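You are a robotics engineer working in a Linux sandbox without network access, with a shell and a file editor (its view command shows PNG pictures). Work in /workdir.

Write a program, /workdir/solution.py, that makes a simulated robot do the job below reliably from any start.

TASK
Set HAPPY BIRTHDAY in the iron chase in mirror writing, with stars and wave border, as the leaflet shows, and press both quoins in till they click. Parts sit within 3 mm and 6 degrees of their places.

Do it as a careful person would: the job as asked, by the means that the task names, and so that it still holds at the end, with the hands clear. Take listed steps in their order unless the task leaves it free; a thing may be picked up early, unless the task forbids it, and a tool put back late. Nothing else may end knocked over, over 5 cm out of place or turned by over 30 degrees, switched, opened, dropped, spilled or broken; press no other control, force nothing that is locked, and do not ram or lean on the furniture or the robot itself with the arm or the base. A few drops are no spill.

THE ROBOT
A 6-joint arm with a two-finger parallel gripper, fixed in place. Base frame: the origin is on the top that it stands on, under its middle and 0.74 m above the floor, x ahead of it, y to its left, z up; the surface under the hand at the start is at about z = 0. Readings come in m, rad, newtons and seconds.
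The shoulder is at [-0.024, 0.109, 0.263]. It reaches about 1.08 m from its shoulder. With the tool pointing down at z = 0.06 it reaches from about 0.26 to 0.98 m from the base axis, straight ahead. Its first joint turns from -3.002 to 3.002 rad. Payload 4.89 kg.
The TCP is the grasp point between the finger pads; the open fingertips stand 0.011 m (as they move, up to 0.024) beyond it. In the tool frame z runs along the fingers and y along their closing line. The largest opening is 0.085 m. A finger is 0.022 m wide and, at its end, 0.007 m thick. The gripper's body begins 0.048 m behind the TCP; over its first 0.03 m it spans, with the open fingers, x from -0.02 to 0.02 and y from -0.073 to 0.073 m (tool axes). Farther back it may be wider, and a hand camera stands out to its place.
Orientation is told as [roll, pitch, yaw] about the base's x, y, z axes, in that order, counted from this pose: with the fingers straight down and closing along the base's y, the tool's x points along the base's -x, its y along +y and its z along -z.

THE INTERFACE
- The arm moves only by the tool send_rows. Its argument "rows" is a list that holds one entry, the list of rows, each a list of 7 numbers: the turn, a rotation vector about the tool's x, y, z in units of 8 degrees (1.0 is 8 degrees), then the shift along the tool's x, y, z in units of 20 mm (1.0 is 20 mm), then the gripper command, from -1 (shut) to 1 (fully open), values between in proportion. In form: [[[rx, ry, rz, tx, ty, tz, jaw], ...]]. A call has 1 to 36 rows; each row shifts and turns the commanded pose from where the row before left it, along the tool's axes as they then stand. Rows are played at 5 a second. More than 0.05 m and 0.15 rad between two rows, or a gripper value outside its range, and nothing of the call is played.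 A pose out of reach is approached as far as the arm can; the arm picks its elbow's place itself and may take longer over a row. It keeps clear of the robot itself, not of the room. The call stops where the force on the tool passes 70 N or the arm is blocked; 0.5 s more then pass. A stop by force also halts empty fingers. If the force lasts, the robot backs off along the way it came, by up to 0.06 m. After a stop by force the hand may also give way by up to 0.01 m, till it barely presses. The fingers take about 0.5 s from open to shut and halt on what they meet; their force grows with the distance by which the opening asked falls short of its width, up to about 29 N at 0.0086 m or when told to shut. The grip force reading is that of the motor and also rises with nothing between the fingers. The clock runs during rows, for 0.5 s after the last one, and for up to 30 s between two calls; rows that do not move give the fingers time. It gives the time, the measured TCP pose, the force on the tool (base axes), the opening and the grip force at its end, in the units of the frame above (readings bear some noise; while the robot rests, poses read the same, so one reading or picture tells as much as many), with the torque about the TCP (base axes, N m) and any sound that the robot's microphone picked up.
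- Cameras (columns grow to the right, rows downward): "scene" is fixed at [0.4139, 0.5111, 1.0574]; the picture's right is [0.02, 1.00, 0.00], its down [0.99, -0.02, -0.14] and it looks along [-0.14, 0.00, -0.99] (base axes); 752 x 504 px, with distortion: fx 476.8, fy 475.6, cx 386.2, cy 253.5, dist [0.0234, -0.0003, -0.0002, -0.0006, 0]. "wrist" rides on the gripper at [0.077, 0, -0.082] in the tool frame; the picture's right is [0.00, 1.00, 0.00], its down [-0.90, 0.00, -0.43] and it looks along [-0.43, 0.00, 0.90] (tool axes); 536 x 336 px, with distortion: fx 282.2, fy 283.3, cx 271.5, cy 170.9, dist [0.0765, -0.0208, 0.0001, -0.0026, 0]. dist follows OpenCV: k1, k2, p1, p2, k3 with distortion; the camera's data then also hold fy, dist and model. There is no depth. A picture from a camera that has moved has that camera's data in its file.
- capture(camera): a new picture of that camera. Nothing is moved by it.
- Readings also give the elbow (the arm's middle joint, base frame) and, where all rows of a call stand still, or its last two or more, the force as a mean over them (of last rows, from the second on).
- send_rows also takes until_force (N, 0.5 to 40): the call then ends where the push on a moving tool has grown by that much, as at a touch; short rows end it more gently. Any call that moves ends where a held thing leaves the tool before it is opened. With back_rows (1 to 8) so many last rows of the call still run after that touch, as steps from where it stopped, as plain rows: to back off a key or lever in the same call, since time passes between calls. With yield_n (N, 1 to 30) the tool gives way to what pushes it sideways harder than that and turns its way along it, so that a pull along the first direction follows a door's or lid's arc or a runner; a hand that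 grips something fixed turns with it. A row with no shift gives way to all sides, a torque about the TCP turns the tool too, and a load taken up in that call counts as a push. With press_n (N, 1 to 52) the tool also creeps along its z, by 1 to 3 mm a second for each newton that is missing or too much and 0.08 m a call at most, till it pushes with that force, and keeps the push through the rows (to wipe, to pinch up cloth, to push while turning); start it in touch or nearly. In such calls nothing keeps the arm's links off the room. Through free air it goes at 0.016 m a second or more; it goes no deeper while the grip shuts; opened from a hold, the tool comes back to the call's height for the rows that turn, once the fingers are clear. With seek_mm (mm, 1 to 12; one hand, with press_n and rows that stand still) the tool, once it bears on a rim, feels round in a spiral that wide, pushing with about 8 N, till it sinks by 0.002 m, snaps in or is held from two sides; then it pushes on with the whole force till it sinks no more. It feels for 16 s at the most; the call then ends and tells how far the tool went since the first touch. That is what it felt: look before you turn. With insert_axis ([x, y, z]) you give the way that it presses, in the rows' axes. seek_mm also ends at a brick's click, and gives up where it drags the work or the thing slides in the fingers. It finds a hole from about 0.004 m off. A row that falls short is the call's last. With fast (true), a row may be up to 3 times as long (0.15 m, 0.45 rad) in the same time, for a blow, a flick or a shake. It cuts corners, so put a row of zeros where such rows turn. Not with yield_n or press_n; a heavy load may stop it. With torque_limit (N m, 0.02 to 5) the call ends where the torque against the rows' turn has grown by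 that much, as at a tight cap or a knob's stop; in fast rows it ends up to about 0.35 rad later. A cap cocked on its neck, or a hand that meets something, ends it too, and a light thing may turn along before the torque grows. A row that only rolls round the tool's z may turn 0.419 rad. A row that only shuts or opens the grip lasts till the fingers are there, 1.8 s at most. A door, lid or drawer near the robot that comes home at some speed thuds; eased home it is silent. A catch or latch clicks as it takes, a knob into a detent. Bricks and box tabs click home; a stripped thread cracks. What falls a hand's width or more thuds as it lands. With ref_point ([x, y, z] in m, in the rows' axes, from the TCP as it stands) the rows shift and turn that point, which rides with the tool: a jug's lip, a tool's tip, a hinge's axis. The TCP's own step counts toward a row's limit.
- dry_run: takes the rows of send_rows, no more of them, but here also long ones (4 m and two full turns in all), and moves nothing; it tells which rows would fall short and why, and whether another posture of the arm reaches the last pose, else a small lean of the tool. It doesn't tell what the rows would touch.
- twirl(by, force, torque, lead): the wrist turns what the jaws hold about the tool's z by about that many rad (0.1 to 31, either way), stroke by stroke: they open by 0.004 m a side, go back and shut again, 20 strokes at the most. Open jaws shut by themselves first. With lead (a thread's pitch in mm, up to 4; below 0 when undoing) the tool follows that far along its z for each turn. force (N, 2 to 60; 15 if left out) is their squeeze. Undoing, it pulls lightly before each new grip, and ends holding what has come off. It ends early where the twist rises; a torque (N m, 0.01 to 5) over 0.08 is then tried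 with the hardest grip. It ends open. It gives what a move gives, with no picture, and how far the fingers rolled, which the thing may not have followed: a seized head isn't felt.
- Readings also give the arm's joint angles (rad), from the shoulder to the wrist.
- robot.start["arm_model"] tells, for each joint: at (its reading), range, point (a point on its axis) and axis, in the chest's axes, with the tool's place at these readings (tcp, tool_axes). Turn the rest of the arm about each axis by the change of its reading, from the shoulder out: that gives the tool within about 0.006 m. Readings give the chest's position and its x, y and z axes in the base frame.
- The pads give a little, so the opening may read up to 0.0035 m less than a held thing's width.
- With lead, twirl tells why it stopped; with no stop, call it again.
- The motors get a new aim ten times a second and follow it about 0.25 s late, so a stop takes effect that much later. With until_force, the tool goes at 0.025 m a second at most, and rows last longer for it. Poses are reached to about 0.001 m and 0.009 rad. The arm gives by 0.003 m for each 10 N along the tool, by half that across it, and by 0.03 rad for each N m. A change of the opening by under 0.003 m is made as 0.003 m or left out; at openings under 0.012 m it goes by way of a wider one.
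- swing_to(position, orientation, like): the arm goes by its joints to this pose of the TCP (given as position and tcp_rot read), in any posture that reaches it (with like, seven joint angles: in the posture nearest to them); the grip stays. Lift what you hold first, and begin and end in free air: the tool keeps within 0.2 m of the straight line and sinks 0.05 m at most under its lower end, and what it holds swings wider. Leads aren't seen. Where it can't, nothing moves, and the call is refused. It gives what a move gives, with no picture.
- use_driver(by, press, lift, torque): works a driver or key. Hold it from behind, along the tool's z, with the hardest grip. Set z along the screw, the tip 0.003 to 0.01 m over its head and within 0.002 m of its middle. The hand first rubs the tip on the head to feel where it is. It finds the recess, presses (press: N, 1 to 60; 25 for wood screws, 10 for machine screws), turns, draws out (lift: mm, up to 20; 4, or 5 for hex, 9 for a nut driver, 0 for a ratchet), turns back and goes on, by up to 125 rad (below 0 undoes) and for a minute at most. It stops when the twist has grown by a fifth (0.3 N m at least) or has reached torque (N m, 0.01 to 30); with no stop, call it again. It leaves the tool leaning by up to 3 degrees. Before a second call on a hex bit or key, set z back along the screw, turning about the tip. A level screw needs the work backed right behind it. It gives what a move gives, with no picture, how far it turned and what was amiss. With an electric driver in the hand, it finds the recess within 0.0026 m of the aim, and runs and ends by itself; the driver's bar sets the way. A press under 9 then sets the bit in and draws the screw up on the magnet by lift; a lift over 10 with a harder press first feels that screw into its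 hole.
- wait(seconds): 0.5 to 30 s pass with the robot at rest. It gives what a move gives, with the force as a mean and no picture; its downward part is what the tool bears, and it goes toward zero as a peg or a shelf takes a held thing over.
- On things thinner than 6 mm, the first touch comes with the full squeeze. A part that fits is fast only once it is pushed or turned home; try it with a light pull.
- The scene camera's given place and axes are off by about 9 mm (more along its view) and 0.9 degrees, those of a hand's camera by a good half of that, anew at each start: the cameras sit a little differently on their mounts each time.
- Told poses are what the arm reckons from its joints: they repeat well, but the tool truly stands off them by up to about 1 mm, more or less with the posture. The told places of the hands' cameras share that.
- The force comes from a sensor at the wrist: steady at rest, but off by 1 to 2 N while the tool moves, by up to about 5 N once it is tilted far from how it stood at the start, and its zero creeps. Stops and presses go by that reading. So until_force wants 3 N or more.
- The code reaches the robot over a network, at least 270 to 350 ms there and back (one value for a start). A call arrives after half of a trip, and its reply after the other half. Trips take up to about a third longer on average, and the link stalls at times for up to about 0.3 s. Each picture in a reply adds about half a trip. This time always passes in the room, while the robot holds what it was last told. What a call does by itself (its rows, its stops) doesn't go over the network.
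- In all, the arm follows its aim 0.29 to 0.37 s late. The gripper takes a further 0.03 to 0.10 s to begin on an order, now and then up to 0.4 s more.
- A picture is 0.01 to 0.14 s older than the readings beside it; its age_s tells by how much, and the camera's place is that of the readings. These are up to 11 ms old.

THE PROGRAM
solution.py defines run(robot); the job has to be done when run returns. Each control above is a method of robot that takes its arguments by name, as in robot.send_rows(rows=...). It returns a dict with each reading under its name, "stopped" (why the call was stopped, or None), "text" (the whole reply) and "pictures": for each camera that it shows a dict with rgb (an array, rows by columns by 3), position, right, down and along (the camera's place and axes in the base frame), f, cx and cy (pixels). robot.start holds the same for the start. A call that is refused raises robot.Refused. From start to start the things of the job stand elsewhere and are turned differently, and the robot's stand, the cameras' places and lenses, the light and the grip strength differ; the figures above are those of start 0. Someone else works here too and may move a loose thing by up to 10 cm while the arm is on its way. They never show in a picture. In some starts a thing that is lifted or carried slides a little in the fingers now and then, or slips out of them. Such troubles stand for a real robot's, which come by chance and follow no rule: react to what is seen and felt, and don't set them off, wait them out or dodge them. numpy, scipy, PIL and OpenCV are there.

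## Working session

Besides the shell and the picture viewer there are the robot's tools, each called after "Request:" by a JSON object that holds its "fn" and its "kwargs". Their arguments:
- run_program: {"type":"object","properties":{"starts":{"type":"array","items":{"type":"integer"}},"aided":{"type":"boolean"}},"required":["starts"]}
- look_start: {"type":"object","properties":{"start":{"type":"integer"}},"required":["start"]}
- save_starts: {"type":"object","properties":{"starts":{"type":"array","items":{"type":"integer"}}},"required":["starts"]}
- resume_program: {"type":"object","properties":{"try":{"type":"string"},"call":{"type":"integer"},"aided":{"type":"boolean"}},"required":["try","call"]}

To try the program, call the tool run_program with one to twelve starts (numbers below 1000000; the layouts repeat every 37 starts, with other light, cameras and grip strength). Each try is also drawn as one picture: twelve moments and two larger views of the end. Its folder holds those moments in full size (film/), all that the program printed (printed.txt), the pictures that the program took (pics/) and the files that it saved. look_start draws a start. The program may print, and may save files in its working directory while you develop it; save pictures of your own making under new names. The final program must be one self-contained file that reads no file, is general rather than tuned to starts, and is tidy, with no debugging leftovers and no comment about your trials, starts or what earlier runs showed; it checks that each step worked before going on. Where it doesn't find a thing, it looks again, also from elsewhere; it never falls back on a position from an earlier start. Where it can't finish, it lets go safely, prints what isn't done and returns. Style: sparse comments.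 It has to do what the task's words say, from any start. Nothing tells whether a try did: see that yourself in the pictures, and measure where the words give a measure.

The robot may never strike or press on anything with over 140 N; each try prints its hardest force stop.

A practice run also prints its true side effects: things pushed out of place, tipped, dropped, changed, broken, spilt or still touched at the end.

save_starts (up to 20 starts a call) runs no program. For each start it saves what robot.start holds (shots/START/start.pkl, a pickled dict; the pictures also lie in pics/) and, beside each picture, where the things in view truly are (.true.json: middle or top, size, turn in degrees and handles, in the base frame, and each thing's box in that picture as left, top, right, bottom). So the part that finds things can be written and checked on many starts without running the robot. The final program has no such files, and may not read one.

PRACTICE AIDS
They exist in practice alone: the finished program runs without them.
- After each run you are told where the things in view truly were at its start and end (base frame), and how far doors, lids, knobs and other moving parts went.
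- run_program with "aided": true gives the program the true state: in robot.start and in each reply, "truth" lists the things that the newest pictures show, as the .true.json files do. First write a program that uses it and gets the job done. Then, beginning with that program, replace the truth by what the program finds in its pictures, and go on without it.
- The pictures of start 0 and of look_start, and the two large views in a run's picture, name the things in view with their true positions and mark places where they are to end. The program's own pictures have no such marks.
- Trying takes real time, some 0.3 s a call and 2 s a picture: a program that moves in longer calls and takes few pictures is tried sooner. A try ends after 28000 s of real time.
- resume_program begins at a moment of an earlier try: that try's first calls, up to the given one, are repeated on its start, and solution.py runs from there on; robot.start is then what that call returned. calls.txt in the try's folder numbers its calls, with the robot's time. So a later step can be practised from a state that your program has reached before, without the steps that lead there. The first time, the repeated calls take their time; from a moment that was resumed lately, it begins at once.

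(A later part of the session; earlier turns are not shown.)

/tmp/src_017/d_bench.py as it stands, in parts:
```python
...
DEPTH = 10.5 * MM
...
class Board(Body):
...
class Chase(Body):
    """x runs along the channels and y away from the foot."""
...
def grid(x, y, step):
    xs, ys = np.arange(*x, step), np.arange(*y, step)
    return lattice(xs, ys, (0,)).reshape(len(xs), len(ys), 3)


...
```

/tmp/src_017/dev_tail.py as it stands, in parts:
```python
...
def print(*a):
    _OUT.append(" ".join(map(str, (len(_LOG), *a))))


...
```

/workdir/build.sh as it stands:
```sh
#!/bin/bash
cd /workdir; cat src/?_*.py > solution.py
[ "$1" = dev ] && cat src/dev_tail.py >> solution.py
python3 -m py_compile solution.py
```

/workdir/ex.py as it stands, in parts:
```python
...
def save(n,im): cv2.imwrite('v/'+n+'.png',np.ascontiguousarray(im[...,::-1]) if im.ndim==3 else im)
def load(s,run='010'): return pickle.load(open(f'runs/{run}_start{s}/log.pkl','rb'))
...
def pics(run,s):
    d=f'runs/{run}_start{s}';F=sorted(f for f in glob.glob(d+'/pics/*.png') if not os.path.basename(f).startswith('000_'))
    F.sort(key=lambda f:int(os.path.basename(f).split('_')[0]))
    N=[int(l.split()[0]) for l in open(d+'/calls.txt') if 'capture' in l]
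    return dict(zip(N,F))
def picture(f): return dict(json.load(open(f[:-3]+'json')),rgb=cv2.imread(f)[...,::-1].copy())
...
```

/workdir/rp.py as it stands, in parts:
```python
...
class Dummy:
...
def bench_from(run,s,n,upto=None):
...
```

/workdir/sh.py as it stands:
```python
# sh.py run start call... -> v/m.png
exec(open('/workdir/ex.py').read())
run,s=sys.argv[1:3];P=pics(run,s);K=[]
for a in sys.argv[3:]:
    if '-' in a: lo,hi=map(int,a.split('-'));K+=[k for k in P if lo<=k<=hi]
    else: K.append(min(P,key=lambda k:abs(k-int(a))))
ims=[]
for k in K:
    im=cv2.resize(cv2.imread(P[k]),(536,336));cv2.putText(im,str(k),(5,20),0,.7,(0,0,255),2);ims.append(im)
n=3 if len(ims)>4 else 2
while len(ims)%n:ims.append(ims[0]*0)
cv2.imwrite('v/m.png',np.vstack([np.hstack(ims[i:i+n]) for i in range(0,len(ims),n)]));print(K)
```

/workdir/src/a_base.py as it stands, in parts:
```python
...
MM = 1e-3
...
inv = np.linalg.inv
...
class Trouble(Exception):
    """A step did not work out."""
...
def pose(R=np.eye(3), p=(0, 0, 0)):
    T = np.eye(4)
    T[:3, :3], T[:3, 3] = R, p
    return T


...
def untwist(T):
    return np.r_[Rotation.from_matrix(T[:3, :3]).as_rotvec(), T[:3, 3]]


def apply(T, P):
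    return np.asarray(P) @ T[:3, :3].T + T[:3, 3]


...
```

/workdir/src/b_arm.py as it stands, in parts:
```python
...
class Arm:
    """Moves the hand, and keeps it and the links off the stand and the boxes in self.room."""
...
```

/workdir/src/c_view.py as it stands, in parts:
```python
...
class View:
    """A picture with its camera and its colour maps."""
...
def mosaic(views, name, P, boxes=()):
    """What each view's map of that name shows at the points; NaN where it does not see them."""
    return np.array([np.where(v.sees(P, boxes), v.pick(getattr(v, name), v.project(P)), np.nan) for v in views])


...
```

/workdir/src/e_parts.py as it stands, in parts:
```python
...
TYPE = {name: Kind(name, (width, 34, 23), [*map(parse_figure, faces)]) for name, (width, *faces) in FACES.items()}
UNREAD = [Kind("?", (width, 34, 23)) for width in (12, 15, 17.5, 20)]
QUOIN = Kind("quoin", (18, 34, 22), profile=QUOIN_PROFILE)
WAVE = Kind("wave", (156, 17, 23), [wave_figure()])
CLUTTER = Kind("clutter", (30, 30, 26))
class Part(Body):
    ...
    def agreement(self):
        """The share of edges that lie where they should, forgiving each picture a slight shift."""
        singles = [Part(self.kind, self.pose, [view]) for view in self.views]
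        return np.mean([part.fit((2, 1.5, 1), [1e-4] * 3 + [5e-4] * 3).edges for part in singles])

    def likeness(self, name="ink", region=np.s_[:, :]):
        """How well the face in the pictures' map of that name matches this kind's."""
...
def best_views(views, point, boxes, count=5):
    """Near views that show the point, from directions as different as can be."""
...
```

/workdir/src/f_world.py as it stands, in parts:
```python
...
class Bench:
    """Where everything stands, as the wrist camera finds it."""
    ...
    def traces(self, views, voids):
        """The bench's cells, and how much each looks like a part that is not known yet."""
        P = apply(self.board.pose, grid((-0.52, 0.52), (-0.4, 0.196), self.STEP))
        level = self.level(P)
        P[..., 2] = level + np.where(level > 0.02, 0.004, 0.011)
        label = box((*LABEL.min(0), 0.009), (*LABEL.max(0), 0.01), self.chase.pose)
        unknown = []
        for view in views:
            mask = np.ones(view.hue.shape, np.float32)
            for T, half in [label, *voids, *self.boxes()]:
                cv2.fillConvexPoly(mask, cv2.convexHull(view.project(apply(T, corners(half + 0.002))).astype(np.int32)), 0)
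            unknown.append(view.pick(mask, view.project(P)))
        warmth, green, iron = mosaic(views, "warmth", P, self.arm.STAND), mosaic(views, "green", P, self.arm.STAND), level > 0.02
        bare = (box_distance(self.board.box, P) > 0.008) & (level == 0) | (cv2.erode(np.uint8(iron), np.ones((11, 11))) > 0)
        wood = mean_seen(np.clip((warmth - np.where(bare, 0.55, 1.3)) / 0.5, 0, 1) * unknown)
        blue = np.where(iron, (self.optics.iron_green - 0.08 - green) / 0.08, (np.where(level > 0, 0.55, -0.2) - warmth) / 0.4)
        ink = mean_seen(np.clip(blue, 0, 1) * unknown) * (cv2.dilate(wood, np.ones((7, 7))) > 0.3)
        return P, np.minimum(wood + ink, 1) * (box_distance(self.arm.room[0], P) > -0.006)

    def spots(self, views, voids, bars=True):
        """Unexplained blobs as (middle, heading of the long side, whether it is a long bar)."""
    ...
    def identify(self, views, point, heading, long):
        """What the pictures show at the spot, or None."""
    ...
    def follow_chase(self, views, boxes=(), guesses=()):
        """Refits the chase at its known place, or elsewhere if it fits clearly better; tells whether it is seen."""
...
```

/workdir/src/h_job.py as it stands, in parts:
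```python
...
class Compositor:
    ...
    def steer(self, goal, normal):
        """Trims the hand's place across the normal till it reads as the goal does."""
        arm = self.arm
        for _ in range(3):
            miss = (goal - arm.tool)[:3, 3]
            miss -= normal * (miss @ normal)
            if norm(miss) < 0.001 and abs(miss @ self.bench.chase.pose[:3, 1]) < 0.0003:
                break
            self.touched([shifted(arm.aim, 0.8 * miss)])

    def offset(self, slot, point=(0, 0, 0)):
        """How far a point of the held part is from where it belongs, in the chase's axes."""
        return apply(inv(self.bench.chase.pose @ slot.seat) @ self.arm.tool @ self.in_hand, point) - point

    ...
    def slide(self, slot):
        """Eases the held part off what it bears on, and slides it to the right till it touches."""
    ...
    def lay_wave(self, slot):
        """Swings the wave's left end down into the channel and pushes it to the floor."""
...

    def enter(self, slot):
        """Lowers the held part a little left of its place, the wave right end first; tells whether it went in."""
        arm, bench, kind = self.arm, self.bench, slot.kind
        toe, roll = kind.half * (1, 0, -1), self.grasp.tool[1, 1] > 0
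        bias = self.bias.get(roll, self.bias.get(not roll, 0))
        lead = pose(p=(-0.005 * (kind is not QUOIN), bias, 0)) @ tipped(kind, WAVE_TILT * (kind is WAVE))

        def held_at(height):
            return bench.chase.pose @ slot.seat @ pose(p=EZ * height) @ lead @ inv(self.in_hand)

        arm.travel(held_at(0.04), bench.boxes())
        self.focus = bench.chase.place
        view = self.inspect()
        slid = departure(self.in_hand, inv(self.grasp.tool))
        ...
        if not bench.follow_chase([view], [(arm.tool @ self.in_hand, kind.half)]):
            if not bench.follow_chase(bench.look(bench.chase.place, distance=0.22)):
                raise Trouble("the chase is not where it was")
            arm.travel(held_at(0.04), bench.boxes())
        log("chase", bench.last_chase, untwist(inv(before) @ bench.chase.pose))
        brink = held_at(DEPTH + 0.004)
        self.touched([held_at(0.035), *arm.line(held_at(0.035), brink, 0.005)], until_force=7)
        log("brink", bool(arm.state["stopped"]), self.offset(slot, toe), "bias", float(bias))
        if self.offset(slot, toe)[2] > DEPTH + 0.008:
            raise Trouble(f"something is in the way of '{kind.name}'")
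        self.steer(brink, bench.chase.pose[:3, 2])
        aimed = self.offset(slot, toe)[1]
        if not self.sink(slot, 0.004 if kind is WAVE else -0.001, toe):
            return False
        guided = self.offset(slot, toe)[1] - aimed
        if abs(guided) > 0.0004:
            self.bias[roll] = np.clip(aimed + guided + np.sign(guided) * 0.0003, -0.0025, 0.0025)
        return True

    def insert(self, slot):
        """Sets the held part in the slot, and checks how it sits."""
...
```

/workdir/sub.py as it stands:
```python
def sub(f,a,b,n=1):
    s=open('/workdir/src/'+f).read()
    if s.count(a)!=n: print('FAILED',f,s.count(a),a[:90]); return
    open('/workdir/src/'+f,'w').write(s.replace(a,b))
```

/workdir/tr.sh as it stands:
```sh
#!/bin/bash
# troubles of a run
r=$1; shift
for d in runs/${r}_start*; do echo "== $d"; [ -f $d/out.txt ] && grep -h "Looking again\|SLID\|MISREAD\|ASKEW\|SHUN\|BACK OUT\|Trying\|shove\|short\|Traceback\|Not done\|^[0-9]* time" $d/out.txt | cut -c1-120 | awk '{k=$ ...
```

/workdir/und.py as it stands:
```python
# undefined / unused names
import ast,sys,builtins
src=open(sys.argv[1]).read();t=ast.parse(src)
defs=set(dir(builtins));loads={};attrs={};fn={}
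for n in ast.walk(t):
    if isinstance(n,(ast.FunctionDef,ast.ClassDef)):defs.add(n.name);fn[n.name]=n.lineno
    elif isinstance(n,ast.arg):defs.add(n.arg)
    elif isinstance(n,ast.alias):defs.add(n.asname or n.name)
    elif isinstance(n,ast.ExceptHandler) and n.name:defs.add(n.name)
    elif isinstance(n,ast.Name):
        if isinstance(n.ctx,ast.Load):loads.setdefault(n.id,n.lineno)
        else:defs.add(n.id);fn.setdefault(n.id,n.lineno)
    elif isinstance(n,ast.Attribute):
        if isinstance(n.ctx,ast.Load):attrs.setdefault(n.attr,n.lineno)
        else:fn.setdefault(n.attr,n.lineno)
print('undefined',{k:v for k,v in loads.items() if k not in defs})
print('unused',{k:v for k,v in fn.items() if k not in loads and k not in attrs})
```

```bash
cd /workdir && export OMP_NUM_THREADS=1 && cat > /tmp/e3.py <<'EOF'
import sys; sys.path.insert(0,'/workdir')
from sub import sub
sub('h_job.py','''        if self.offset(slot, toe)[2] > DEPTH + 0.008:
            raise Trouble(f"something is in the way of '{kind.name}'")
''','''        if self.offset(slot, toe)[2] > DEPTH + 0.008:
            return False
''')
sub('h_job.py','''        guided = self.offset(slot, toe)[1] - aimed
        if abs(guided) > 0.0004:
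            self.bias[roll] = np.clip(aimed + guided + np.sign(guided) * 0.0003, -0.0025, 0.0025)
        return True
''','''        guided = self.offset(slot, toe)[1] - aimed
        middle = aimed + guided + np.sign(guided) * 0.0004 * (abs(guided) > 0.0006)
        self.bias[roll] = np.clip(0.3 * bias + 0.7 * middle, -0.0025, 0.0025)
        return True
''')
sub('h_job.py','''    def enter(self, slot):
        """Lowers the held part a little left of its place, the wave right end first; tells whether it went in."""''','''    def enter(self, slot, gap):
        """Lowers the held part by the gap left of its place, the wave right end first; tells whether it went in."""''')
sub('h_job.py','''pose(p=(-0.005 * (kind is not QUOIN), bias, 0))''','''pose(p=(-gap, bias, 0))''')
sub('h_job.py','''        for _ in range(3):
            if self.enter(slot) and (part.kind is QUOIN or self.slide(slot)) and (part.kind is not WAVE or self.lay_wave(slot)):
                break
''','''        for gap in np.array((0, 1, -1) if part.kind is QUOIN else (5, 8, 11)) * MM:
            home = self.enter(slot, gap) and (part.kind is QUOIN or self.slide(slot))
            if home and (part.kind is not WAVE or self.lay_wave(slot)):
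                break
''')
EOF
python3 /tmp/e3.py && ./build.sh dev && cat > t22.py <<'EOF'
exec(open('/workdir/rp.py').read())
run,s=sys.argv[1],int(sys.argv[2]);D=pickle.load(open(f'/tmp/D_{run}_{s}.pkl','rb'));PIC=pics(run,s)
st=pickle.load(open(f'shots/{s%37}/start.pkl','rb'))
def kind(n,h): return {'wave':WAVE,'quoin':QUOIN,'clutter':CLUTTER}.get(n) or TYPE.get(n) or min(UNREAD,key=lambda k:abs(k.half[0]-h[0]))
def mk(S,V):
    b=Bench(Arm(Dummy(st)));b.optics.__dict__.update(S['optics']);b.board=Board(S['board']);b.chase=Chase(S['chase'],[]);b.arm.room=S['room']
    b.loose=[Part(kind(n,h),T) for n,h,T,*_ in S['loose']];b.placed={i:Part(kind(n,h),T) for i,(n,h,T) in enumerate(S['placed'])}
    for i,f in V:
        v=View(picture(PIC[i]),b.optics);v.free=np.unpackbits(f)[:v.free.size].reshape(v.free.shape);b.views.append(v)
    return b
if sys.argv[3]=='chase':
  for k,S,V,boxes in D:
    if k!='chase':continue
    b=mk(S,V);t=time.time();ok=b.follow_chase(b.views,boxes);e=b.last_chase*10
    sw=abs(e[2]-(e[0]+e[1]/2+.22))>1e-6
    print([i for i,_ in V][:2],ok,e.round(2),'SWITCH'*int(sw),(untwist(inv(S['chase'])@b.chase.pose)*1e3).round(1),round(time.time()-t,1))
else:
  b0=bench_from(run,s,sorted(PIC)[20]);ig=np.nanmedian(mosaic(b0.views,"green",apply(b0.chase.pose,grid((-0.09, 0.09), (-0.06, 0.07), 0.005))));ims=[]
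  for k,S,V,boxes in D:
    if k!='stock':continue
    b=mk(S,V);b.optics.iron_green=ig;b.follow_chase(b.views);P,tr=b.traces(b.views,[])
    print([i for i,_ in V][:2],[((apply(inv(b.chase.pose),p)[:2]*1e3).round().tolist(),l) for p,h,l in b.spots(b.views,[])])
    ims.append(np.uint8(tr.T[::-1]*255))
  while len(ims)%2:ims.append(ims[0]*0)
  save('m',np.vstack([np.hstack(ims[i:i+2]) for i in range(0,min(len(ims),6),2)]))
EOF
python3 t22.py 017 36 chase | awk '/SWITCH|False/||NR%8==0' & python3 t22.py 017 31 chase| awk '/SWITCH|False/||NR%8==0'; wait; python3 t22.py 017 36 stock
```

```text
[139] True [0.61 0.75 1.2 ]  [-3.9 -0.5  0.7  0.  -0.2  0. ] 0.5
[246] True [0.8  0.78 1.41]  [ 4.3 -1.4 -1.  -0.1  0.2 -0.4] 0.5
[334] True [0.88 0.95 1.58]  [ 1.5  0.2  0.1  0.1  0.2 -0. ] 0.5
[419] True [0.66 0.97 1.36]  [ 4.3 -1.8 -0.3 -0.1 -0.3 -0.1] 0.5
[110, 112] True [0.61 0.69 1.18]  [14.5  5.2  0.2 -3.4  1.   3.3] 1.1
[174, 176] True [0.54 0.68 1.1 ]  [ 5.1  3.9 -1.5  0.2 -0.8  0.1] 1.0
[233] True [0.66 0.87 1.32]  [-9.7  1.1  3.1 -0.8  0.5 -1. ] 0.5
[350] True [0.58 0.81 1.2 ]  [-20.1   4.1  -3.5   0.8   0.5  -1.5] 0.5
[464] True [0.53 0.88 1.19]  [-10.6 -25.7  15.3   0.   -0.7  -1.5] 0.4
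[546] True [0.56 0.74 1.15]  [ 1.9 -5.1  1.6 -0.1  0.1 -0.4] 0.4
[621, 624] True [0.44 0.64 0.98]  [-12.9  -6.1   2.7   0.2   0.2   0.3] 1.5
[110, 112] [([37.0, 44.0], False)]
[132, 134] [([38.0, 43.0], False)]
[174, 176] [([39.0, 44.0], False)]
[210, 212] [([39.0, 44.0], False)]
[246, 248] [([37.0, 44.0], False), ([37.0, 44.0], False)]
[353, 355] [([38.0, 45.0], False), ([102.0, 181.0], False)]
[621, 624] [([162.0, 173.0], False), ([-277.0, -58.0], False), ([100.0, 169.0], False)]
```

View /workdir/v/m.png

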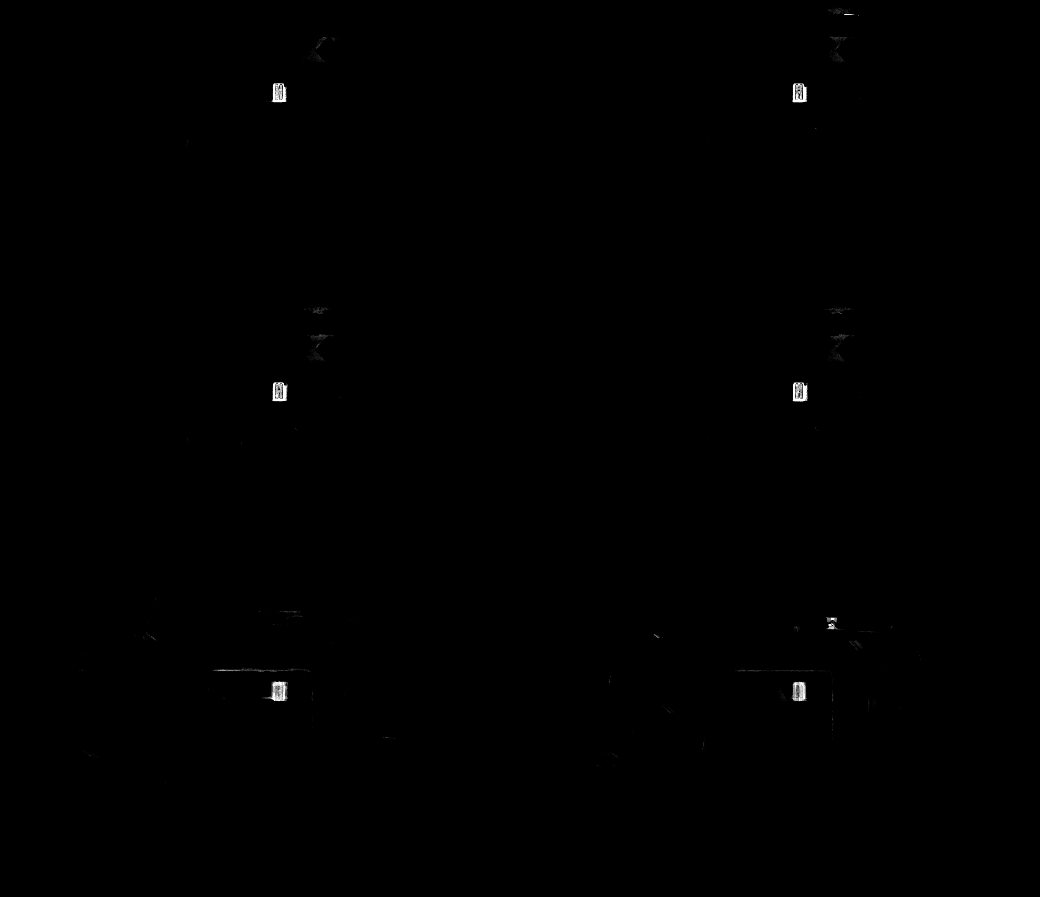

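```bash
cd /workdir && export OMP_NUM_THREADS=1 && ls /tmp/b_*.pkl; cat > t23.py <<'EOF'
exec(open('/workdir/rp.py').read())
def quick(run,s):
    board,chase,room,optics,n=pickle.load(open(f'/tmp/b_{run}_{s}.pkl','rb'))
    st=pickle.load(open(f'shots/{s%37}/start.pkl','rb'));b=Bench(Arm(Dummy(st)));b.optics.__dict__.update(optics.__dict__)
    b.board=Board(board);b.chase=Chase(chase,[]);b.arm.room=room
    for k,f in pics(run,s).items():
        if 1<k<=n:
            p=picture(f);b.views.append(View(p,b.optics,(View(p,b.optics).told@inv(b.mount),0.085)))
    b.optics.iron_green=np.nanmedian(mosaic(b.views,"green",apply(b.chase.pose,grid((-0.09, 0.09), (-0.06, 0.07), 0.005))))
    return b
if __name__=='__main__':
  for a in sys.argv[1:]:
    run,s=a.split('/');s=int(s);b=quick(run,s);t=time.time()
    sp=b.spots(b.views,[]);p,h,l=sp[0]
    V=best_views(b.views,p,());w=b.identify(V,p,h,True) if l else None
    n=len(b.spots(b.views,[w.box] if w else [],False))
    print(a,l,len(V),w and (w.sure,bool(w.certain),bool(w.flat),round(float(w.likeness()),2),round(float(w.agreement()),2),w.pose[2,:3].round(2),(apply(inv(w.pose),p)[:2]*1e3).round(),(apply(inv(b.board.pose),w.place)*1e3).round()),'others',n,round(time.time()-t,1),flush=True)
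EOF
L=$(ls /tmp/b_*.pkl | sed 's/.*b_\(...\)_\(.*\).pkl/\1\/\2/'); python3 t23.py $(echo $L | cut -d' ' -f1-8) & python3 t23.py $(echo $L | cut -d' ' -f9-); wait
```

```text
/tmp/b_013_0.pkl
/tmp/b_013_2.pkl
/tmp/b_013_25.pkl
/tmp/b_013_27.pkl
/tmp/b_013_31.pkl
/tmp/b_013_34.pkl
/tmp/b_013_4.pkl
/tmp/b_013_5.pkl
/tmp/b_017_13.pkl
/tmp/b_017_25.pkl
/tmp/b_017_28.pkl
/tmp/b_017_31.pkl
/tmp/b_017_36.pkl
/tmp/b_017_45.pkl
/tmp/b_017_59.pkl
/tmp/b_017_6.pkl
017/13 True 3 (True, True, True, 0.96, 0.78, array([-0.,  0.,  1.]), array([9., 1.]), array([ 77., 141.,  16.])) others 20 8.6
013/0 True 4 (True, True, True, 0.93, 0.77, array([0., 0., 1.]), array([-8., -3.]), array([ 0., 95., 16.])) others 20 9.1
017/25 True 1 (False, False, False, 0.0, 0.0, array([ 0.16, -0.91,  0.37]), array([1., 2.]), array([ 19., 163.,   9.])) others 20 6.8
013/2 True 5 (True, True, True, 0.91, 0.75, array([0., 0., 1.]), array([-0.,  1.]), array([-10.,  43.,  16.])) others 20 9.9
017/28 True 4 (True, True, True, 0.93, 0.75, array([ 0., -0.,  1.]), array([ 0., -2.]), array([  6., 134.,  16.])) others 20 9.0
013/25 True 1 (False, False, False, 0.0, 0.0, array([ 0.16, -0.92,  0.36]), array([1., 2.]), array([ 19., 163.,   9.])) others 20 8.2
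017/31 True 1 (True, True, True, 0.96, 0.71, array([-0., -0.,  1.]), array([-6., -6.]), array([-43., 119.,  16.])) others 20 7.8
013/27 True 5 (True, True, True, 0.94, 0.71, array([0., 0., 1.]), array([0., 1.]), array([-0., 95., 16.])) others 20 9.8
017/36 True 1 (True, True, True, 0.96, 0.7, array([-0.,  0.,  1.]), array([6., 1.]), array([134., 143.,  16.])) others 20 8.2
013/31 True 1 (True, True, True, 0.96, 0.7, array([ 0., -0.,  1.]), array([-6., -6.]), array([-43., 118.,  16.])) others 20 7.7
017/45 True 4 (True, True, True, 0.97, 0.69, array([0., 0., 1.]), array([1., 1.]), array([-1., 95., 16.])) others 21 9.8
013/34 True 4 (True, True, True, 0.97, 0.74, array([-0.,  0.,  1.]), array([2., 1.]), array([-0., 95., 16.])) others 21 14.7
017/59 True 5 (True, True, True, 0.96, 0.78, array([-0., -0.,  1.]), array([ 1., -1.]), array([ 9., 97., 16.])) others 20 12.0
013/4 True 2 (True, True, True, 0.95, 0.79, array([0., 0., 1.]), array([ 5., -0.]), array([13., 83., 16.])) others 20 8.7
017/6 True 1 None others 24 7.9
013/5 True 3 (True, True, True, 0.95, 0.79, array([ 0., -0.,  1.]), array([  3., -10.]), array([-44.,  67.,  16.])) others 33 9.6
```

```bash
cd /workdir && export OMP_NUM_THREADS=1 && cat > t24.py <<'EOF'
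__name__='x';exec(open('/workdir/t23.py').read())
ims=[]
for run,s in (('013',5),('013',34),('017',45),('017',6)):
    b=quick(run,s);P,tr=b.traces(b.views,[]);im=np.dstack([np.uint8(tr*255)]*3)
    for p,h,l in b.spots(b.views,[],False):
        q=apply(inv(b.board.pose),p);cv2.circle(im,(int((q[1]+.4)/.002),int((q[0]+.52)/.002)),3,(255,0,0),-1)
    ims.append(im.transpose(1,0,2)[::-1])
save('m',np.vstack([np.hstack(ims[:2]),np.hstack(ims[2:])]))
EOF
python3 t24.py
```

```text
(no output)
```

View /workdir/v/m.png

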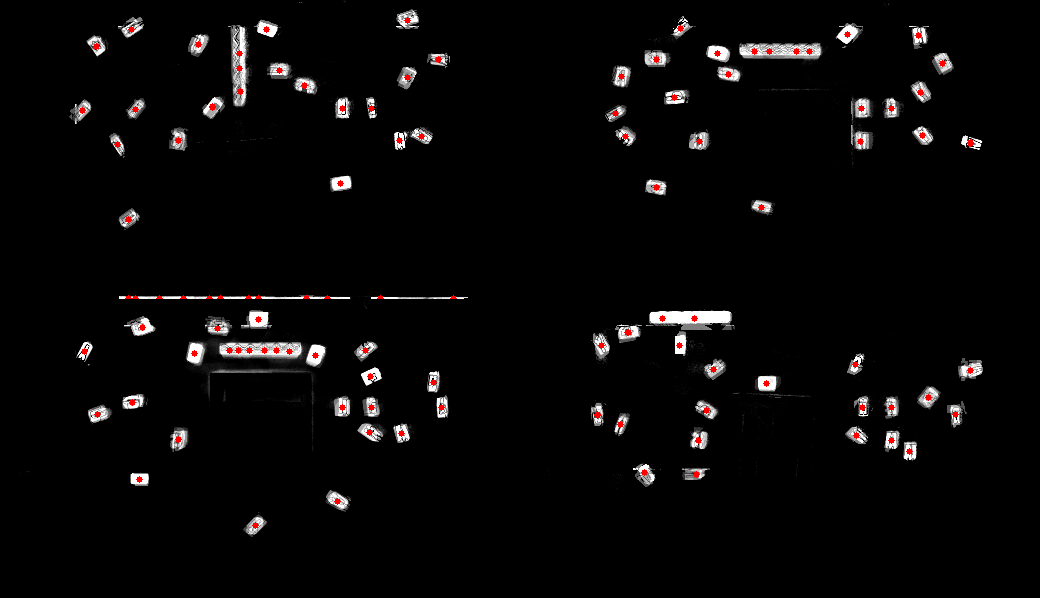

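```bash
cd /workdir && python3 - <<'EOF'
from sub import sub
sub('f_world.py','grid((-0.52, 0.52), (-0.4, 0.196), self.STEP)','grid((-0.52, 0.52), (-0.37, 0.196), self.STEP)')
EOF
./build.sh dev && python3 und.py solution.py
```

```text
undefined {}
unused {'lettering': 428, '__getattr__': 2083, '_': 352, 'note': 1089}
```

Request:
{"fn": "run_program", "kwargs": {"starts": [6,13,2,15,27,9], "aided": true}}

```text
start 6: the program ran to its end; ended at 1317 s after 517 calls; force stops 0; side effects: none; picture: runs/018_start6/film.png
truly, at the start (base frame, m): iron chase middle [0.21, -0.535, 0.017], turned 177.0 degrees; star block middle [0.44, -0.256, 0.021], turned -170.0 degrees; letter h block middle [0.367, -0.428, 0.021], turned -144.0 degrees; letter a block middle [0.225, -0.782, 0.021], turned -96.0 degrees; letter p block middle [0.274, -0.194, 0.021], turned 99.0 degrees; letter p block middle [0.285, -0.41, 0.021], turned 148.0 degrees; letter y block middle [0.366, -0.942, 0.017], turned 11.0 degrees; star block middle [0.31, -0.856, 0.021], turned -128.0 degrees; letter b block middle [0.378, -0.713, 0.021], turned 69.0 degrees; letter i block middle [0.255, -0.241, 0.021], turned -112.0 degrees; letter r block middle [0.273, -0.911, 0.021], turned -85.0 degrees; letter t block middle [0.156, -0.386, 0.012], turned -178.0 degrees; letter h block middle [0.234, -0.716, 0.021], turned -40.0 degrees; letter d block middle [0.154, -0.291, 0.017], turned 123.0 degrees; letter a block middle [0.203, -0.819, 0.021], turned -92.0 degrees; letter y block middle [0.414, -0.201, 0.021], turned -58.0 degrees
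truly, at the end (base frame, m): iron chase middle [0.209, -0.535, 0.017], turned 177.0 degrees; star block middle [0.255, -0.583, 0.028], turned 177.0 degrees; letter h block middle [0.204, -0.529, 0.027], turned 177.0 degrees; letter a block middle [0.177, -0.579, 0.027], turned 177.0 degrees; letter p block middle [0.214, -0.581, 0.028], turned 177.0 degrees; letter p block middle [0.195, -0.58, 0.027], turned 177.0 degrees; letter y block middle [0.258, -0.531, 0.028], turned 177.0 degrees; star block middle [0.139, -0.578, 0.026], turned 177.0 degrees; letter b block middle [0.139, -0.525, 0.026], turned 177.0 degrees; letter i block middle [0.154, -0.526, 0.026], turned 177.0 degrees; letter r block middle [0.17, -0.527, 0.027], turned 177.0 degrees; letter t block middle [0.187, -0.528, 0.027], turned 177.0 degrees; letter h block middle [0.159, -0.578, 0.027], turned 177.0 degrees; letter d block middle [0.221, -0.529, 0.028], turned 177.0 degrees; letter a block middle [0.239, -0.53, 0.028], turned 177.0 degrees; letter y block middle [0.234, -0.582, 0.028], turned 177.0 degrees
1 troubles; 517 The forme is set, and both quoins have clicked. 517 time 1316.5 cpu 197 calls 517 pictures 133

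start 13: the program ran to its end; ended at 1322 s after 531 calls; force stops 0; side effects: none; picture: runs/018_start13/film.png
truly, at the start (base frame, m): iron chase middle [0.459, -0.163, 0.017], turned 134.0 degrees; star block middle [0.446, 0.148, 0.021], turned 104.0 degrees; letter h block middle [0.532, 0.071, 0.021], turned -62.0 degrees; letter a block middle [0.641, -0.323, 0.021], turned -51.0 degrees; letter p block middle [0.324, -0.201, 0.012], turned 83.0 degrees; letter p block middle [0.445, 0.007, 0.021], turned 137.0 degrees; letter y block middle [0.769, -0.401, 0.021], turned 175.0 degrees; star block middle [0.88, -0.222, 0.018], turned -85.0 degrees; letter b block middle [0.651, -0.096, 0.021], turned 178.0 degrees; letter i block middle [0.277, 0.115, 0.021], turned -83.0 degrees; letter r block middle [0.822, -0.339, 0.021], turned -140.0 degrees; letter t block middle [0.166, -0.088, 0.012], turned -45.0 degrees; letter h block middle [0.674, -0.359, 0.021], turned 165.0 degrees; letter d block middle [0.296, -0.045, 0.021], turned -141.0 degrees; letter a block middle [0.725, -0.443, 0.021], turned -134.0 degrees; letter y block middle [0.4, 0.202, 0.021], turned -132.0 degrees
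truly, at the end (base frame, m): iron chase middle [0.459, -0.163, 0.017], turned 134.0 degrees; star block middle [0.379, -0.146, 0.027], turned 134.0 degrees; letter h block middle [0.392, -0.16, 0.027], turned 134.0 degrees; letter a block middle [0.405, -0.173, 0.027], turned 134.0 degrees; letter p block middle [0.418, -0.187, 0.027], turned 134.0 degrees; letter p block middle [0.431, -0.2, 0.027], turned 134.0 degrees; letter y block middle [0.497, -0.194, 0.028], turned 134.0 degrees; star block middle [0.46, -0.23, 0.027], turned 134.0 degrees; letter b block middle [0.414, -0.108, 0.028], turned 134.0 degrees; letter i block middle [0.425, -0.119, 0.028], turned -46.0 degrees; letter r block middle [0.436, -0.13, 0.028], turned 134.0 degrees; letter t block middle [0.448, -0.143, 0.028], turned 134.0 degrees; letter h block middle [0.46, -0.155, 0.028], turned 134.0 degrees; letter d block middle [0.472, -0.167, 0.028], turned 134.0 degrees; letter a block middle [0.484, -0.18, 0.028], turned 134.0 degrees; letter y block middle [0.445, -0.215, 0.027], turned 134.0 degrees
2 troubles; 531 The forme is set, and both quoins have clicked. 531 time 1321.4 cpu 181 calls 531 pictures 132

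start 2: the program ran to its end; ended at 2308 s after 784 calls; force stops 0; side effects: none; picture: runs/018_start2/film.png
truly, at the start (base frame, m): iron chase middle [0.151, -0.51, 0.019], turned 68.0 degrees; star block middle [0.237, -0.126, 0.017], turned 175.0 degrees; letter h block middle [0.334, -0.363, 0.021], turned 148.0 degrees; letter a block middle [0.186, -0.691, 0.021], turned 5.0 degrees; letter p block middle [0.277, -0.179, 0.021], turned -147.0 degrees; letter p block middle [0.24, -0.345, 0.021], turned -93.0 degrees; letter y block middle [0.287, -0.878, 0.021], turned 162.0 degrees; star block middle [0.368, -0.834, 0.021], turned 62.0 degrees; letter b block middle [0.318, -0.656, 0.021], turned 102.0 degrees; letter i block middle [0.251, -0.244, 0.021], turned -132.0 degrees; letter r block middle [0.218, -0.861, 0.021], turned 128.0 degrees; letter t block middle [0.125, -0.349, 0.021], turned -90.0 degrees; letter h block middle [0.144, -0.666, 0.021], turned 35.0 degrees; letter d block middle [0.087, -0.291, 0.009], turned -62.0 degrees; letter a block middle [0.175, -0.789, 0.021], turned -87.0 degrees; letter y block middle [0.336, -0.152, 0.021], turned -159.0 degrees
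truly, at the end (base frame, m): iron chase middle [0.151, -0.51, 0.019], turned 68.0 degrees; star block middle [0.091, -0.537, 0.029], turned 68.0 degrees; letter h block middle [0.159, -0.507, 0.029], turned 68.0 degrees; letter a block middle [0.12, -0.465, 0.029], turned 68.0 degrees; letter p block middle [0.106, -0.5, 0.029], turned 68.0 degrees; letter p block middle [0.113, -0.482, 0.029], turned 68.0 degrees; letter y block middle [0.099, -0.518, 0.029], turned 68.0 degrees; star block middle [0.134, -0.43, 0.029], turned 68.0 degrees; letter b block middle [0.183, -0.447, 0.029], turned 68.0 degrees; letter i block middle [0.178, -0.46, 0.029], turned -112.0 degrees; letter r block middle [0.172, -0.475, 0.029], turned 68.0 degrees; letter t block middle [0.165, -0.491, 0.029], turned 68.0 degrees; letter h block middle [0.127, -0.448, 0.029], turned 68.0 degrees; letter d block middle [0.153, -0.523, 0.029], turned 68.0 degrees; letter a block middle [0.146, -0.54, 0.029], turned 68.0 degrees; letter y block middle [0.139, -0.558, 0.029], turned 68.0 degrees
9 troubles; 784 Not done: the quoin of line 2 is not pressed in. 784 time 2307.1 cpu 446 calls 784 pictures 255

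start 15: the program ran to its end; ended at 2088 s after 708 calls; force stops 0; side effects: pressed on bench shelves with the arm or base; picture: runs/018_start15/film.png
truly, at the start (base frame, m): iron chase middle [0.528, -0.305, 0.019], turned -125.0 degrees; star block middle [0.42, -0.058, 0.021], turned -39.0 degrees; letter h block middle [0.51, -0.108, 0.021], turned 54.0 degrees; letter a block middle [0.696, -0.517, 0.021], turned 40.0 degrees; letter p block middle [0.276, -0.362, 0.012], turned -38.0 degrees; letter p block middle [0.449, -0.12, 0.021], turned 97.0 degrees; letter y block middle [0.853, -0.31, 0.01], turned 4.0 degrees; star block middle [0.837, -0.515, 0.011], turned 114.0 degrees; letter b block middle [0.732, -0.364, 0.021], turned 71.0 degrees; letter i block middle [0.205, -0.093, 0.021], turned -68.0 degrees; letter r block middle [0.764, -0.458, 0.021], turned 13.0 degrees; letter t block middle [0.328, -0.25, 0.017], turned -39.0 degrees; letter h block middle [0.602, -0.424, 0.021], turned -45.0 degrees; letter d block middle [0.345, -0.047, 0.021], turned -73.0 degrees; letter a block middle [0.759, -0.572, 0.017], turned -90.0 degrees; letter y block middle [0.448, 0.042, 0.021], turned -31.0 degrees
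truly, at the end (base frame, m): iron chase middle [0.528, -0.305, 0.019], turned -125.0 degrees; star block middle [0.526, -0.387, 0.029], turned -125.0 degrees; letter h block middle [0.52, -0.306, 0.029], turned -125.0 degrees; letter a block middle [0.548, -0.356, 0.029], turned -125.0 degrees; letter p block middle [0.57, -0.326, 0.029], turned -125.0 degrees; letter p block middle [0.559, -0.341, 0.029], turned -125.0 degrees; letter y block middle [0.551, -0.261, 0.029], turned -125.0 degrees; star block middle [0.593, -0.292, 0.029], turned -125.0 degrees; letter b block middle [0.482, -0.358, 0.029], turned -125.0 degrees; letter i block middle [0.491, -0.347, 0.029], turned -125.0 degrees; letter r block middle [0.5, -0.334, 0.029], turned -125.0 degrees; letter t block middle [0.51, -0.319, 0.029], turned -125.0 degrees; letter h block middle [0.537, -0.37, 0.029], turned -125.0 degrees; letter d block middle [0.53, -0.292, 0.029], turned -125.0 degrees; letter a block middle [0.54, -0.278, 0.029], turned -125.0 degrees; letter y block middle [0.581, -0.309, 0.029], turned -125.0 degrees
6 troubles; 708 The forme is set, and both quoins have clicked. 708 time 2087.4 cpu 391 calls 708 pictures 193

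start 27: the program ran to its end; ended at 1252 s after 515 calls; force stops 0; side effects: none; picture: runs/018_start27/film.png
truly, at the start (base frame, m): iron chase middle [0.275, -0.51, 0.019], turned -90.0 degrees; star block middle [0.372, -0.245, 0.021], turned -41.0 degrees; letter h block middle [0.419, -0.353, 0.021], turned 122.0 degrees; letter a block middle [0.235, -0.714, 0.021], turned -124.0 degrees; letter p block middle [0.294, -0.155, 0.021], turned -117.0 degrees; letter p block middle [0.298, -0.33, 0.021], turned -50.0 degrees; letter y block middle [0.391, -0.859, 0.021], turned -76.0 degrees; star block middle [0.249, -0.839, 0.021], turned -40.0 degrees; letter b block middle [0.39, -0.628, 0.021], turned 103.0 degrees; letter i block middle [0.201, -0.178, 0.021], turned 3.0 degrees; letter r block middle [0.351, -0.811, 0.021], turned -90.0 degrees; letter t block middle [0.17, -0.267, 0.021], turned 158.0 degrees; letter h block middle [0.153, -0.663, 0.017], turned -81.0 degrees; letter d block middle [0.285, -0.204, 0.021], turned -50.0 degrees; letter a block middle [0.241, -0.661, 0.021], turned -153.0 degrees; letter y block middle [0.466, -0.232, 0.017], turned -86.0 degrees
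truly, at the end (base frame, m): iron chase middle [0.275, -0.51, 0.019], turned -90.0 degrees; star block middle [0.319, -0.578, 0.033], turned -90.0 degrees; letter h block middle [0.269, -0.516, 0.029], turned -90.0 degrees; letter a block middle [0.269, -0.481, 0.029], turned -90.0 degrees; letter p block middle [0.321, -0.503, 0.029], turned -90.0 degrees; letter p block middle [0.321, -0.522, 0.029], turned -90.0 degrees; letter y block middle [0.269, -0.462, 0.029], turned -90.0 degrees; star block middle [0.32, -0.462, 0.029], turned -90.0 degrees; letter b block middle [0.269, -0.58, 0.029], turned -90.0 degrees; letter i block middle [0.269, -0.566, 0.029], turned -90.0 degrees; letter r block middle [0.269, -0.55, 0.029], turned -90.0 degrees; letter t block middle [0.269, -0.533, 0.029], turned -90.0 degrees; letter h block middle [0.321, -0.558, 0.029], turned -90.0 degrees; letter d block middle [0.268, -0.498, 0.029], turned -90.0 degrees; letter a block middle [0.321, -0.54, 0.029], turned -90.0 degrees; letter y block middle [0.32, -0.483, 0.029], turned -90.0 degrees
1 troubles; 515 The forme is set, and both quoins have clicked. 515 time 1251.2 cpu 168 calls 515 pictures 126

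start 9: the program ran to its end; ended at 3981 s after 1083 calls; force stops 0; side effects: none; picture: runs/018_start9/film.png
truly, at the start (base frame, m): iron chase middle [0.166, 0.555, 0.019], turned 45.0 degrees; star block middle [-0.154, 0.518, 0.011], turned 147.0 degrees; letter h block middle [-0.063, 0.476, 0.021], turned -96.0 degrees; letter a block middle [0.366, 0.658, 0.021], turned -165.0 degrees; letter p block middle [0.243, 0.41, 0.012], turned -152.0 degrees; letter p block middle [0.061, 0.471, 0.021], turned 99.0 degrees; letter y block middle [0.261, 0.904, 0.021], turned 6.0 degrees; star block middle [0.388, 0.882, 0.011], turned -162.0 degrees; letter b block middle [0.253, 0.734, 0.021], turned 129.0 degrees; letter i block middle [0.283, 0.45, 0.012], turned 104.0 degrees; letter r block middle [0.368, 0.775, 0.021], turned -135.0 degrees; letter t block middle [0.015, 0.371, 0.021], turned -163.0 degrees; letter h block middle [0.312, 0.624, 0.021], turned -21.0 degrees; letter d block middle [0.067, 0.278, 0.016], turned 61.0 degrees; letter a block middle [0.361, 0.577, 0.017], turned -105.0 degrees; wave border middle [0.049, 0.67, 0.021], turned -126.0 degrees
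truly, at the end (base frame, m): iron chase middle [0.166, 0.555, 0.019], turned 45.0 degrees; star block middle [0.182, 0.635, 0.029], turned 45.0 degrees; letter h block middle [-0.063, 0.476, 0.021], turned -96.0 degrees; letter a block middle [0.155, 0.609, 0.029], turned 45.0 degrees; letter p block middle [0.129, 0.582, 0.029], turned 45.0 degrees; letter p block middle [0.142, 0.595, 0.029], turned 45.0 degrees; letter y block middle [0.262, 0.904, 0.021], turned 6.0 degrees; star block middle [0.388, 0.882, 0.011], turned -162.0 degrees; letter b block middle [0.253, 0.734, 0.021], turned 129.0 degrees; letter i block middle [0.283, 0.45, 0.012], turned 104.0 degrees; letter r block middle [0.368, 0.775, 0.021], turned -135.0 degrees; letter t block middle [0.016, 0.371, 0.021], turned -163.0 degrees; letter h block middle [0.168, 0.621, 0.029], turned 45.0 degrees; letter d block middle [0.067, 0.278, 0.016], turned 60.0 degrees; letter a block middle [0.409, 0.547, 0.012], turned -50.0 degrees; letter y block middle [0.114, 0.567, 0.029], turned 45.0 degrees
10 troubles; 1083 Not done: the quoin of line 2 is not pressed in. 1083 time 3980.0 cpu 1278 calls 1083 pictures 483
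```

```bash
cd /workdir; ./tr.sh 018
```

```text
== runs/018_start13
262 | shift <T e0.69 L0.93 v3 sure flat > [   0.    0. 1000.] [-280.1 -254.4    7. ] lean 0.77 0.77 to [   0.    0. 1000.]
270 | Looking again: something is in the way of putting a part down
355 | Looking again: stopped in row 10: the held thing left the tool; the commanded pose is now the measured one
531 | time 1321.4 cpu 181 calls 531 pictures 132
== runs/018_start15
21,21,21 | Trying another viewpoint: no free path
178 | SHUN time: 503.6
178,691 | Looking again: stopped in row 1: the arm was blocked (upper arm on something outside); the commanded pose is now the
369,451 | SLID
537 | shove <quoin e0.65 v5 sure flat [0.71, 0.62, 0.51, 0.3]> [1000.   -0.    0.] [-182.5  133.3   13.5]
539 | SHUN time: 1489.6
539,581 | Looking again: stopped in row 10: the arm was blocked (upper arm on something outside); the commanded pose is now th
558 | shove <quoin e0.66 v5 sure flat [0.73, 0.62, 0.45, 0.34]> [1000.   -0.    0.] [-182.6  133.1   13.5]
560 | SHUN time: 1586.6
560,602 | Looking again: stopped in row 11: the arm was blocked (upper arm on something outside); the commanded pose is now th
579 | shove <quoin e0.65 v5 sure flat [0.73, 0.62, 0.44, 0.35]> [1000.   -0.    0.] [-182.5  132.9   13.5]
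581 | SHUN time: 1672.3
600 | shove <quoin e0.67 v5 sure flat [0.73, 0.63, 0.46, 0.34]> [1000.   -0.    0.] [-182.5  133.    13.5]
602 | SHUN time: 1753.7
621 | shove <quoin e0.67 v5 sure flat [0.73, 0.61, 0.45, 0.34]> [1000.   -0.    0.] [-182.6  133.1   13.5]
686 | short [-5.7 -5.7  7.2  1.3  1.6  2.5]
691 | SHUN time: 2040.0
703 | short [ 0.8  3.4  5.4 -2.2 -0.9  2. ]
708 | time 2087.4 cpu 391 calls 708 pictures 193
== runs/018_start2
53 | BACK OUT time: 139.5
54 | Trying another viewpoint: stopped in row 9: the arm was blocked (upper arm on something outside); the commanded pose 
453 | SHUN time: 1132.5
453,473,493,513,533,584,684,734 | Looking again: stopped in row 13: the arm was blocked (upper arm on something outside); the commanded pose is now th
473 | SHUN time: 1202.2
493 | SHUN time: 1275.8
513 | SHUN time: 1356.3
533 | SHUN time: 1426.8
584 | SHUN time: 1614.1
633 | SHUN time: 1781.2
633 | Looking again: stopped in row 12: the arm was blocked (upper arm on something outside); the commanded pose is now th
684 | SHUN time: 1960.4
734 | SHUN time: 2136.7
784 | Not done: 'quoin' is not set in line 2.
784 | Not done: the quoin of line 1 is not pressed in.
784 | Not done: the quoin of line 2 is not pressed in.
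784 | time 2307.1 cpu 446 calls 784 pictures 255
== runs/018_start27
107 | Looking again: 'A' is not between the fingers as planned
515 | time 1251.2 cpu 168 calls 515 pictures 126
== runs/018_start6
129 | Looking again: stopped in row 7: the held thing left the tool; the commanded pose is now the measured one
336 | shove <wave e0.27 L0.00 v4 sure flat [0.53, 0.38, 0.35, 0.31]> [    0. -1000.    -0.] [-180.4  161.6    4. ]
364,379 | SLID
505 | short [ 0.4 -6.4  1.1  1.7 -0.4  3.5]
517 | time 1316.5 cpu 197 calls 517 pictures 133
== runs/018_start9
204 | Looking again: stopped in row 4: the held thing left the tool; the commanded pose is now the measured one
283,359,504,566,663,879 | Looking again: '?' is not where it was
448,772,996 | Looking again: '?' is not between the fingers as planned
982 | BACK OUT time: 3644.1
out | out of reach, approached as far as the arm can: row 12 (row 12: the arm would meet the robot's body; short by 0.004 m an
983 | Trying another viewpoint: out of reach
1083 | Not done: '*' is not set in line 1.
1083 | Not done: 'B' is not set in line 2.
1083 | Not done: 'I' is not set in line 2.
1083 | Not done: 'R' is not set in line 2.
1083 | Not done: 'T' is not set in line 2.
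1083 | Not done: 'H' is not set in line 2.
1083 | Not done: 'D' is not set in line 2.
1083 | Not done: 'A' is not set in line 2.
1083 | Not done: 'Y' is not set in line 2.
1083 | Not done: 'wave' is not set in line 3.
1083 | Not done: 'quoin' is not set in line 1.
1083 | Not done: 'quoin' is not set in line 2.
1083 | Not done: the quoin of line 1 is not pressed in.
1083 | Not done: the quoin of line 2 is not pressed in.
1083 | time 3980.0 cpu 1278 calls 1083 pictures 483
```

```bash
cd /workdir && grep -n "" runs/018_start27/out.txt | sed -n '1,22p' | cut -c1-150; tail -28 runs/018_start27/out.txt | cut -c1-150; ls runs/018_start27/film; python3 sh.py 018 27 75-95 515
```

```text
1:66 part <wave e0.63 L0.90 v5 sure flat > [ 0.2 94.7 16. ] [  -0.    0. 1000.]
2:66 part <S e0.47 L0.92 v3 sure flat > [-164.6  -85.2   16. ] [  -0.    0. 1000.]
3:66 part <P e0.64 L0.95 v4 sure flat > [-180.   -11.8   16. ] [  -0.   -0. 1000.]
4:66 part <A e0.66 L0.95 v3 sure flat > [151. -69.  16.] [   0.    0. 1000.]
5:66 part <N e0.59 L0.95 v2 sure flat > [164.6 -20.1  16. ] [   0.    0. 1000.]
6:66 part <B e0.61 L0.92 v4 sure flat > [118.1  80.   16. ] [  -0.   -0. 1000.]
7:66 part <H e0.68 L0.90 v4 sure > [ 153.  -156.9   12.1] [ 82.8 332.6 939.4]
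8:66 part <quoin e0.65 v5 sure flat [0.69, 0.58, 0.45, 0.32]> [-68.5 138.9  13.5] [1000.    0.    0.]
9:66 part <H e0.55 L0.90 v4 sure flat > [-156.9  108.8   16. ] [   0.    0. 1000.]
10:66 part <quoin e0.69 v3 sure flat [0.7, 0.59, 0.5, 0.5]> [143.5 130.5  13.5] [1000.   -0.    0.]
11:66 part <* e0.73 L0.97 v2 sure flat > [-265.    62.5   16. ] [   0.   -0. 1000.]
12:66 part <Y e0.68 L0.92 v5 sure > [-278.1  156.    11.2] [  -3.1 -393.9  919.2]
13:66 part <D e0.52 L0.91 v3 sure flat > [-306.   -24.5   16. ] [   0.   -0. 1000.]
14:66 part <P e0.66 L0.96 v3 sure flat > [-355.   -15.3   16. ] [  -0.   -0. 1000.]
15:66 part <I e0.98 L0.98 v2 sure flat > [-332.2 -108.6   16. ] [   0.    0. 1000.]
16:66 part <T e0.74 L0.95 v1 sure flat > [-243.3 -140.    16. ] [  -0.   -0. 1000.]
17:66 part <E e0.65 L0.93 v4 sure flat > [222.2 -19.7  16. ] [  -0.   -0. 1000.]
18:66 part <A e0.62 L0.94 v3 sure flat > [203.8 -75.1  16. ] [   0.   -0. 1000.]
19:66 part <R e0.69 L0.94 v3 sure flat > [300.9  41.3  16. ] [   0.   -0. 1000.]
20:66 part <Y e0.75 L0.96 v3 sure flat > [348.7  81.1  16. ] [   0.    0. 1000.]
21:66 part <* e0.63 L0.97 v2 sure flat > [328.7 -60.9  16. ] [  -0.    0. 1000.]
22:68 confirm * True <* e0.78 L0.98 v1 flat > [ 0.  -0.   1.  -0.7 -0.5 -0. ]
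489 chase [32.8 67.6 88.6] [-7.8 -4.6  3.7 -1.1 -1.3 -2.1]
490 brink False [-0.2  0.5 14.2] bias 0.3m
491 sink 4 True [-1.1  0.5  0.9] [0.3, 0.5, 0.3]
494 seated quoin True <quoin e0.31 v1 > [-13.2  -0.7  22.5  -1.2   0.6  -0.2] [ 60.7  65.1 116.7]
505 HEARD snap
505 press 25 [-0.7 -0.2 10.3] [-0.9, 3.3, 23.6]
511 HEARD snap
511 press 25 [-0.9  0.  10.5] [-1.1, 5.8, 24.8]
515 final * <* e0.61 L0.96 v1 > [ 73.1  -5.4 -38.2   1.1  -2.8  -0.5]
515 final H <H e0.85 L0.98 v1 > [-31.9 -51.1  -6.6   0.1   0.5  -0.7]
515 final A <A e0.80 L0.98 v1 > [ -9.1 -16.9   4.7  -0.5   0.7   0.1]
515 final P <P e0.91 L0.98 v1 > [ 2.1 22.7 10.7 -0.6  1.  -1.5]
515 final P <P e0.89 L0.98 v1 > [-8.7 -3.1  9.5 -0.6  1.2 -1.7]
515 final Y <Y e0.88 L0.98 v1 > [ 14.7 -21.1  -6.3  -0.6   0.6  -0.4]
515 final * <* e0.71 L0.98 v1 > [ 47.5 -10.5 -10.2  -0.8   0.9   0.5]
515 final B <B e0.64 L0.88 v1 > [ -2.9 -24.5  -6.4  -0.1   0.4  -0.5]
515 final I <I e0.62 L0.97 v1 > [ 8.4 -2.7 -0.5  0.2  0.3 -1.5]
515 final R <R e0.83 L0.98 v1 > [ 11.9 -87.6   5.8   0.6   0.6   0.9]
515 final T <T e0.84 L0.98 v1 > [ 17.1 -11.1   4.    0.2   0.6  -0.6]
515 final H <H e0.79 L0.97 v1 > [ 17.2 -27.8  -4.1   0.1   0.8  -0.4]
515 final D <D e0.71 L0.95 v1 > [ 15.7 -15.9  -9.1  -0.2   0.5  -1.8]
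515 final A <A e0.67 L0.95 v1 > [  9.1 -29.1   1.6   0.2   0.8  -0.6]
515 final Y <Y e0.75 L0.97 v1 > [28.2  6.6 -4.8 -0.7  0.9 -2.2]
515 final wave <wave e0.81 L0.89 v1 > [24.3  0.6 -2.2  0.2  0.5  0.1]
515 final quoin <quoin e0.85 v1 > [ 6.3 -3.   9.2 -1.1  0.7  0.7]
515 final quoin <quoin e0.51 v1 > [-23.3  -4.   19.   -0.6   0.4  -0.1]
515 The forme is set, and both quoins have clicked.
515 time 1251.2 cpu 168 calls 515 pictures 126
00_0s.png
01_31s.png
02_82s.png
03_133s.png
04_196s.png
05_291s.png
06_417s.png
07_581s.png
08_801s.png
09_938s.png
10_1105s.png
11_1252s.png
[82, 84, 86, 88, 93, 515]
```

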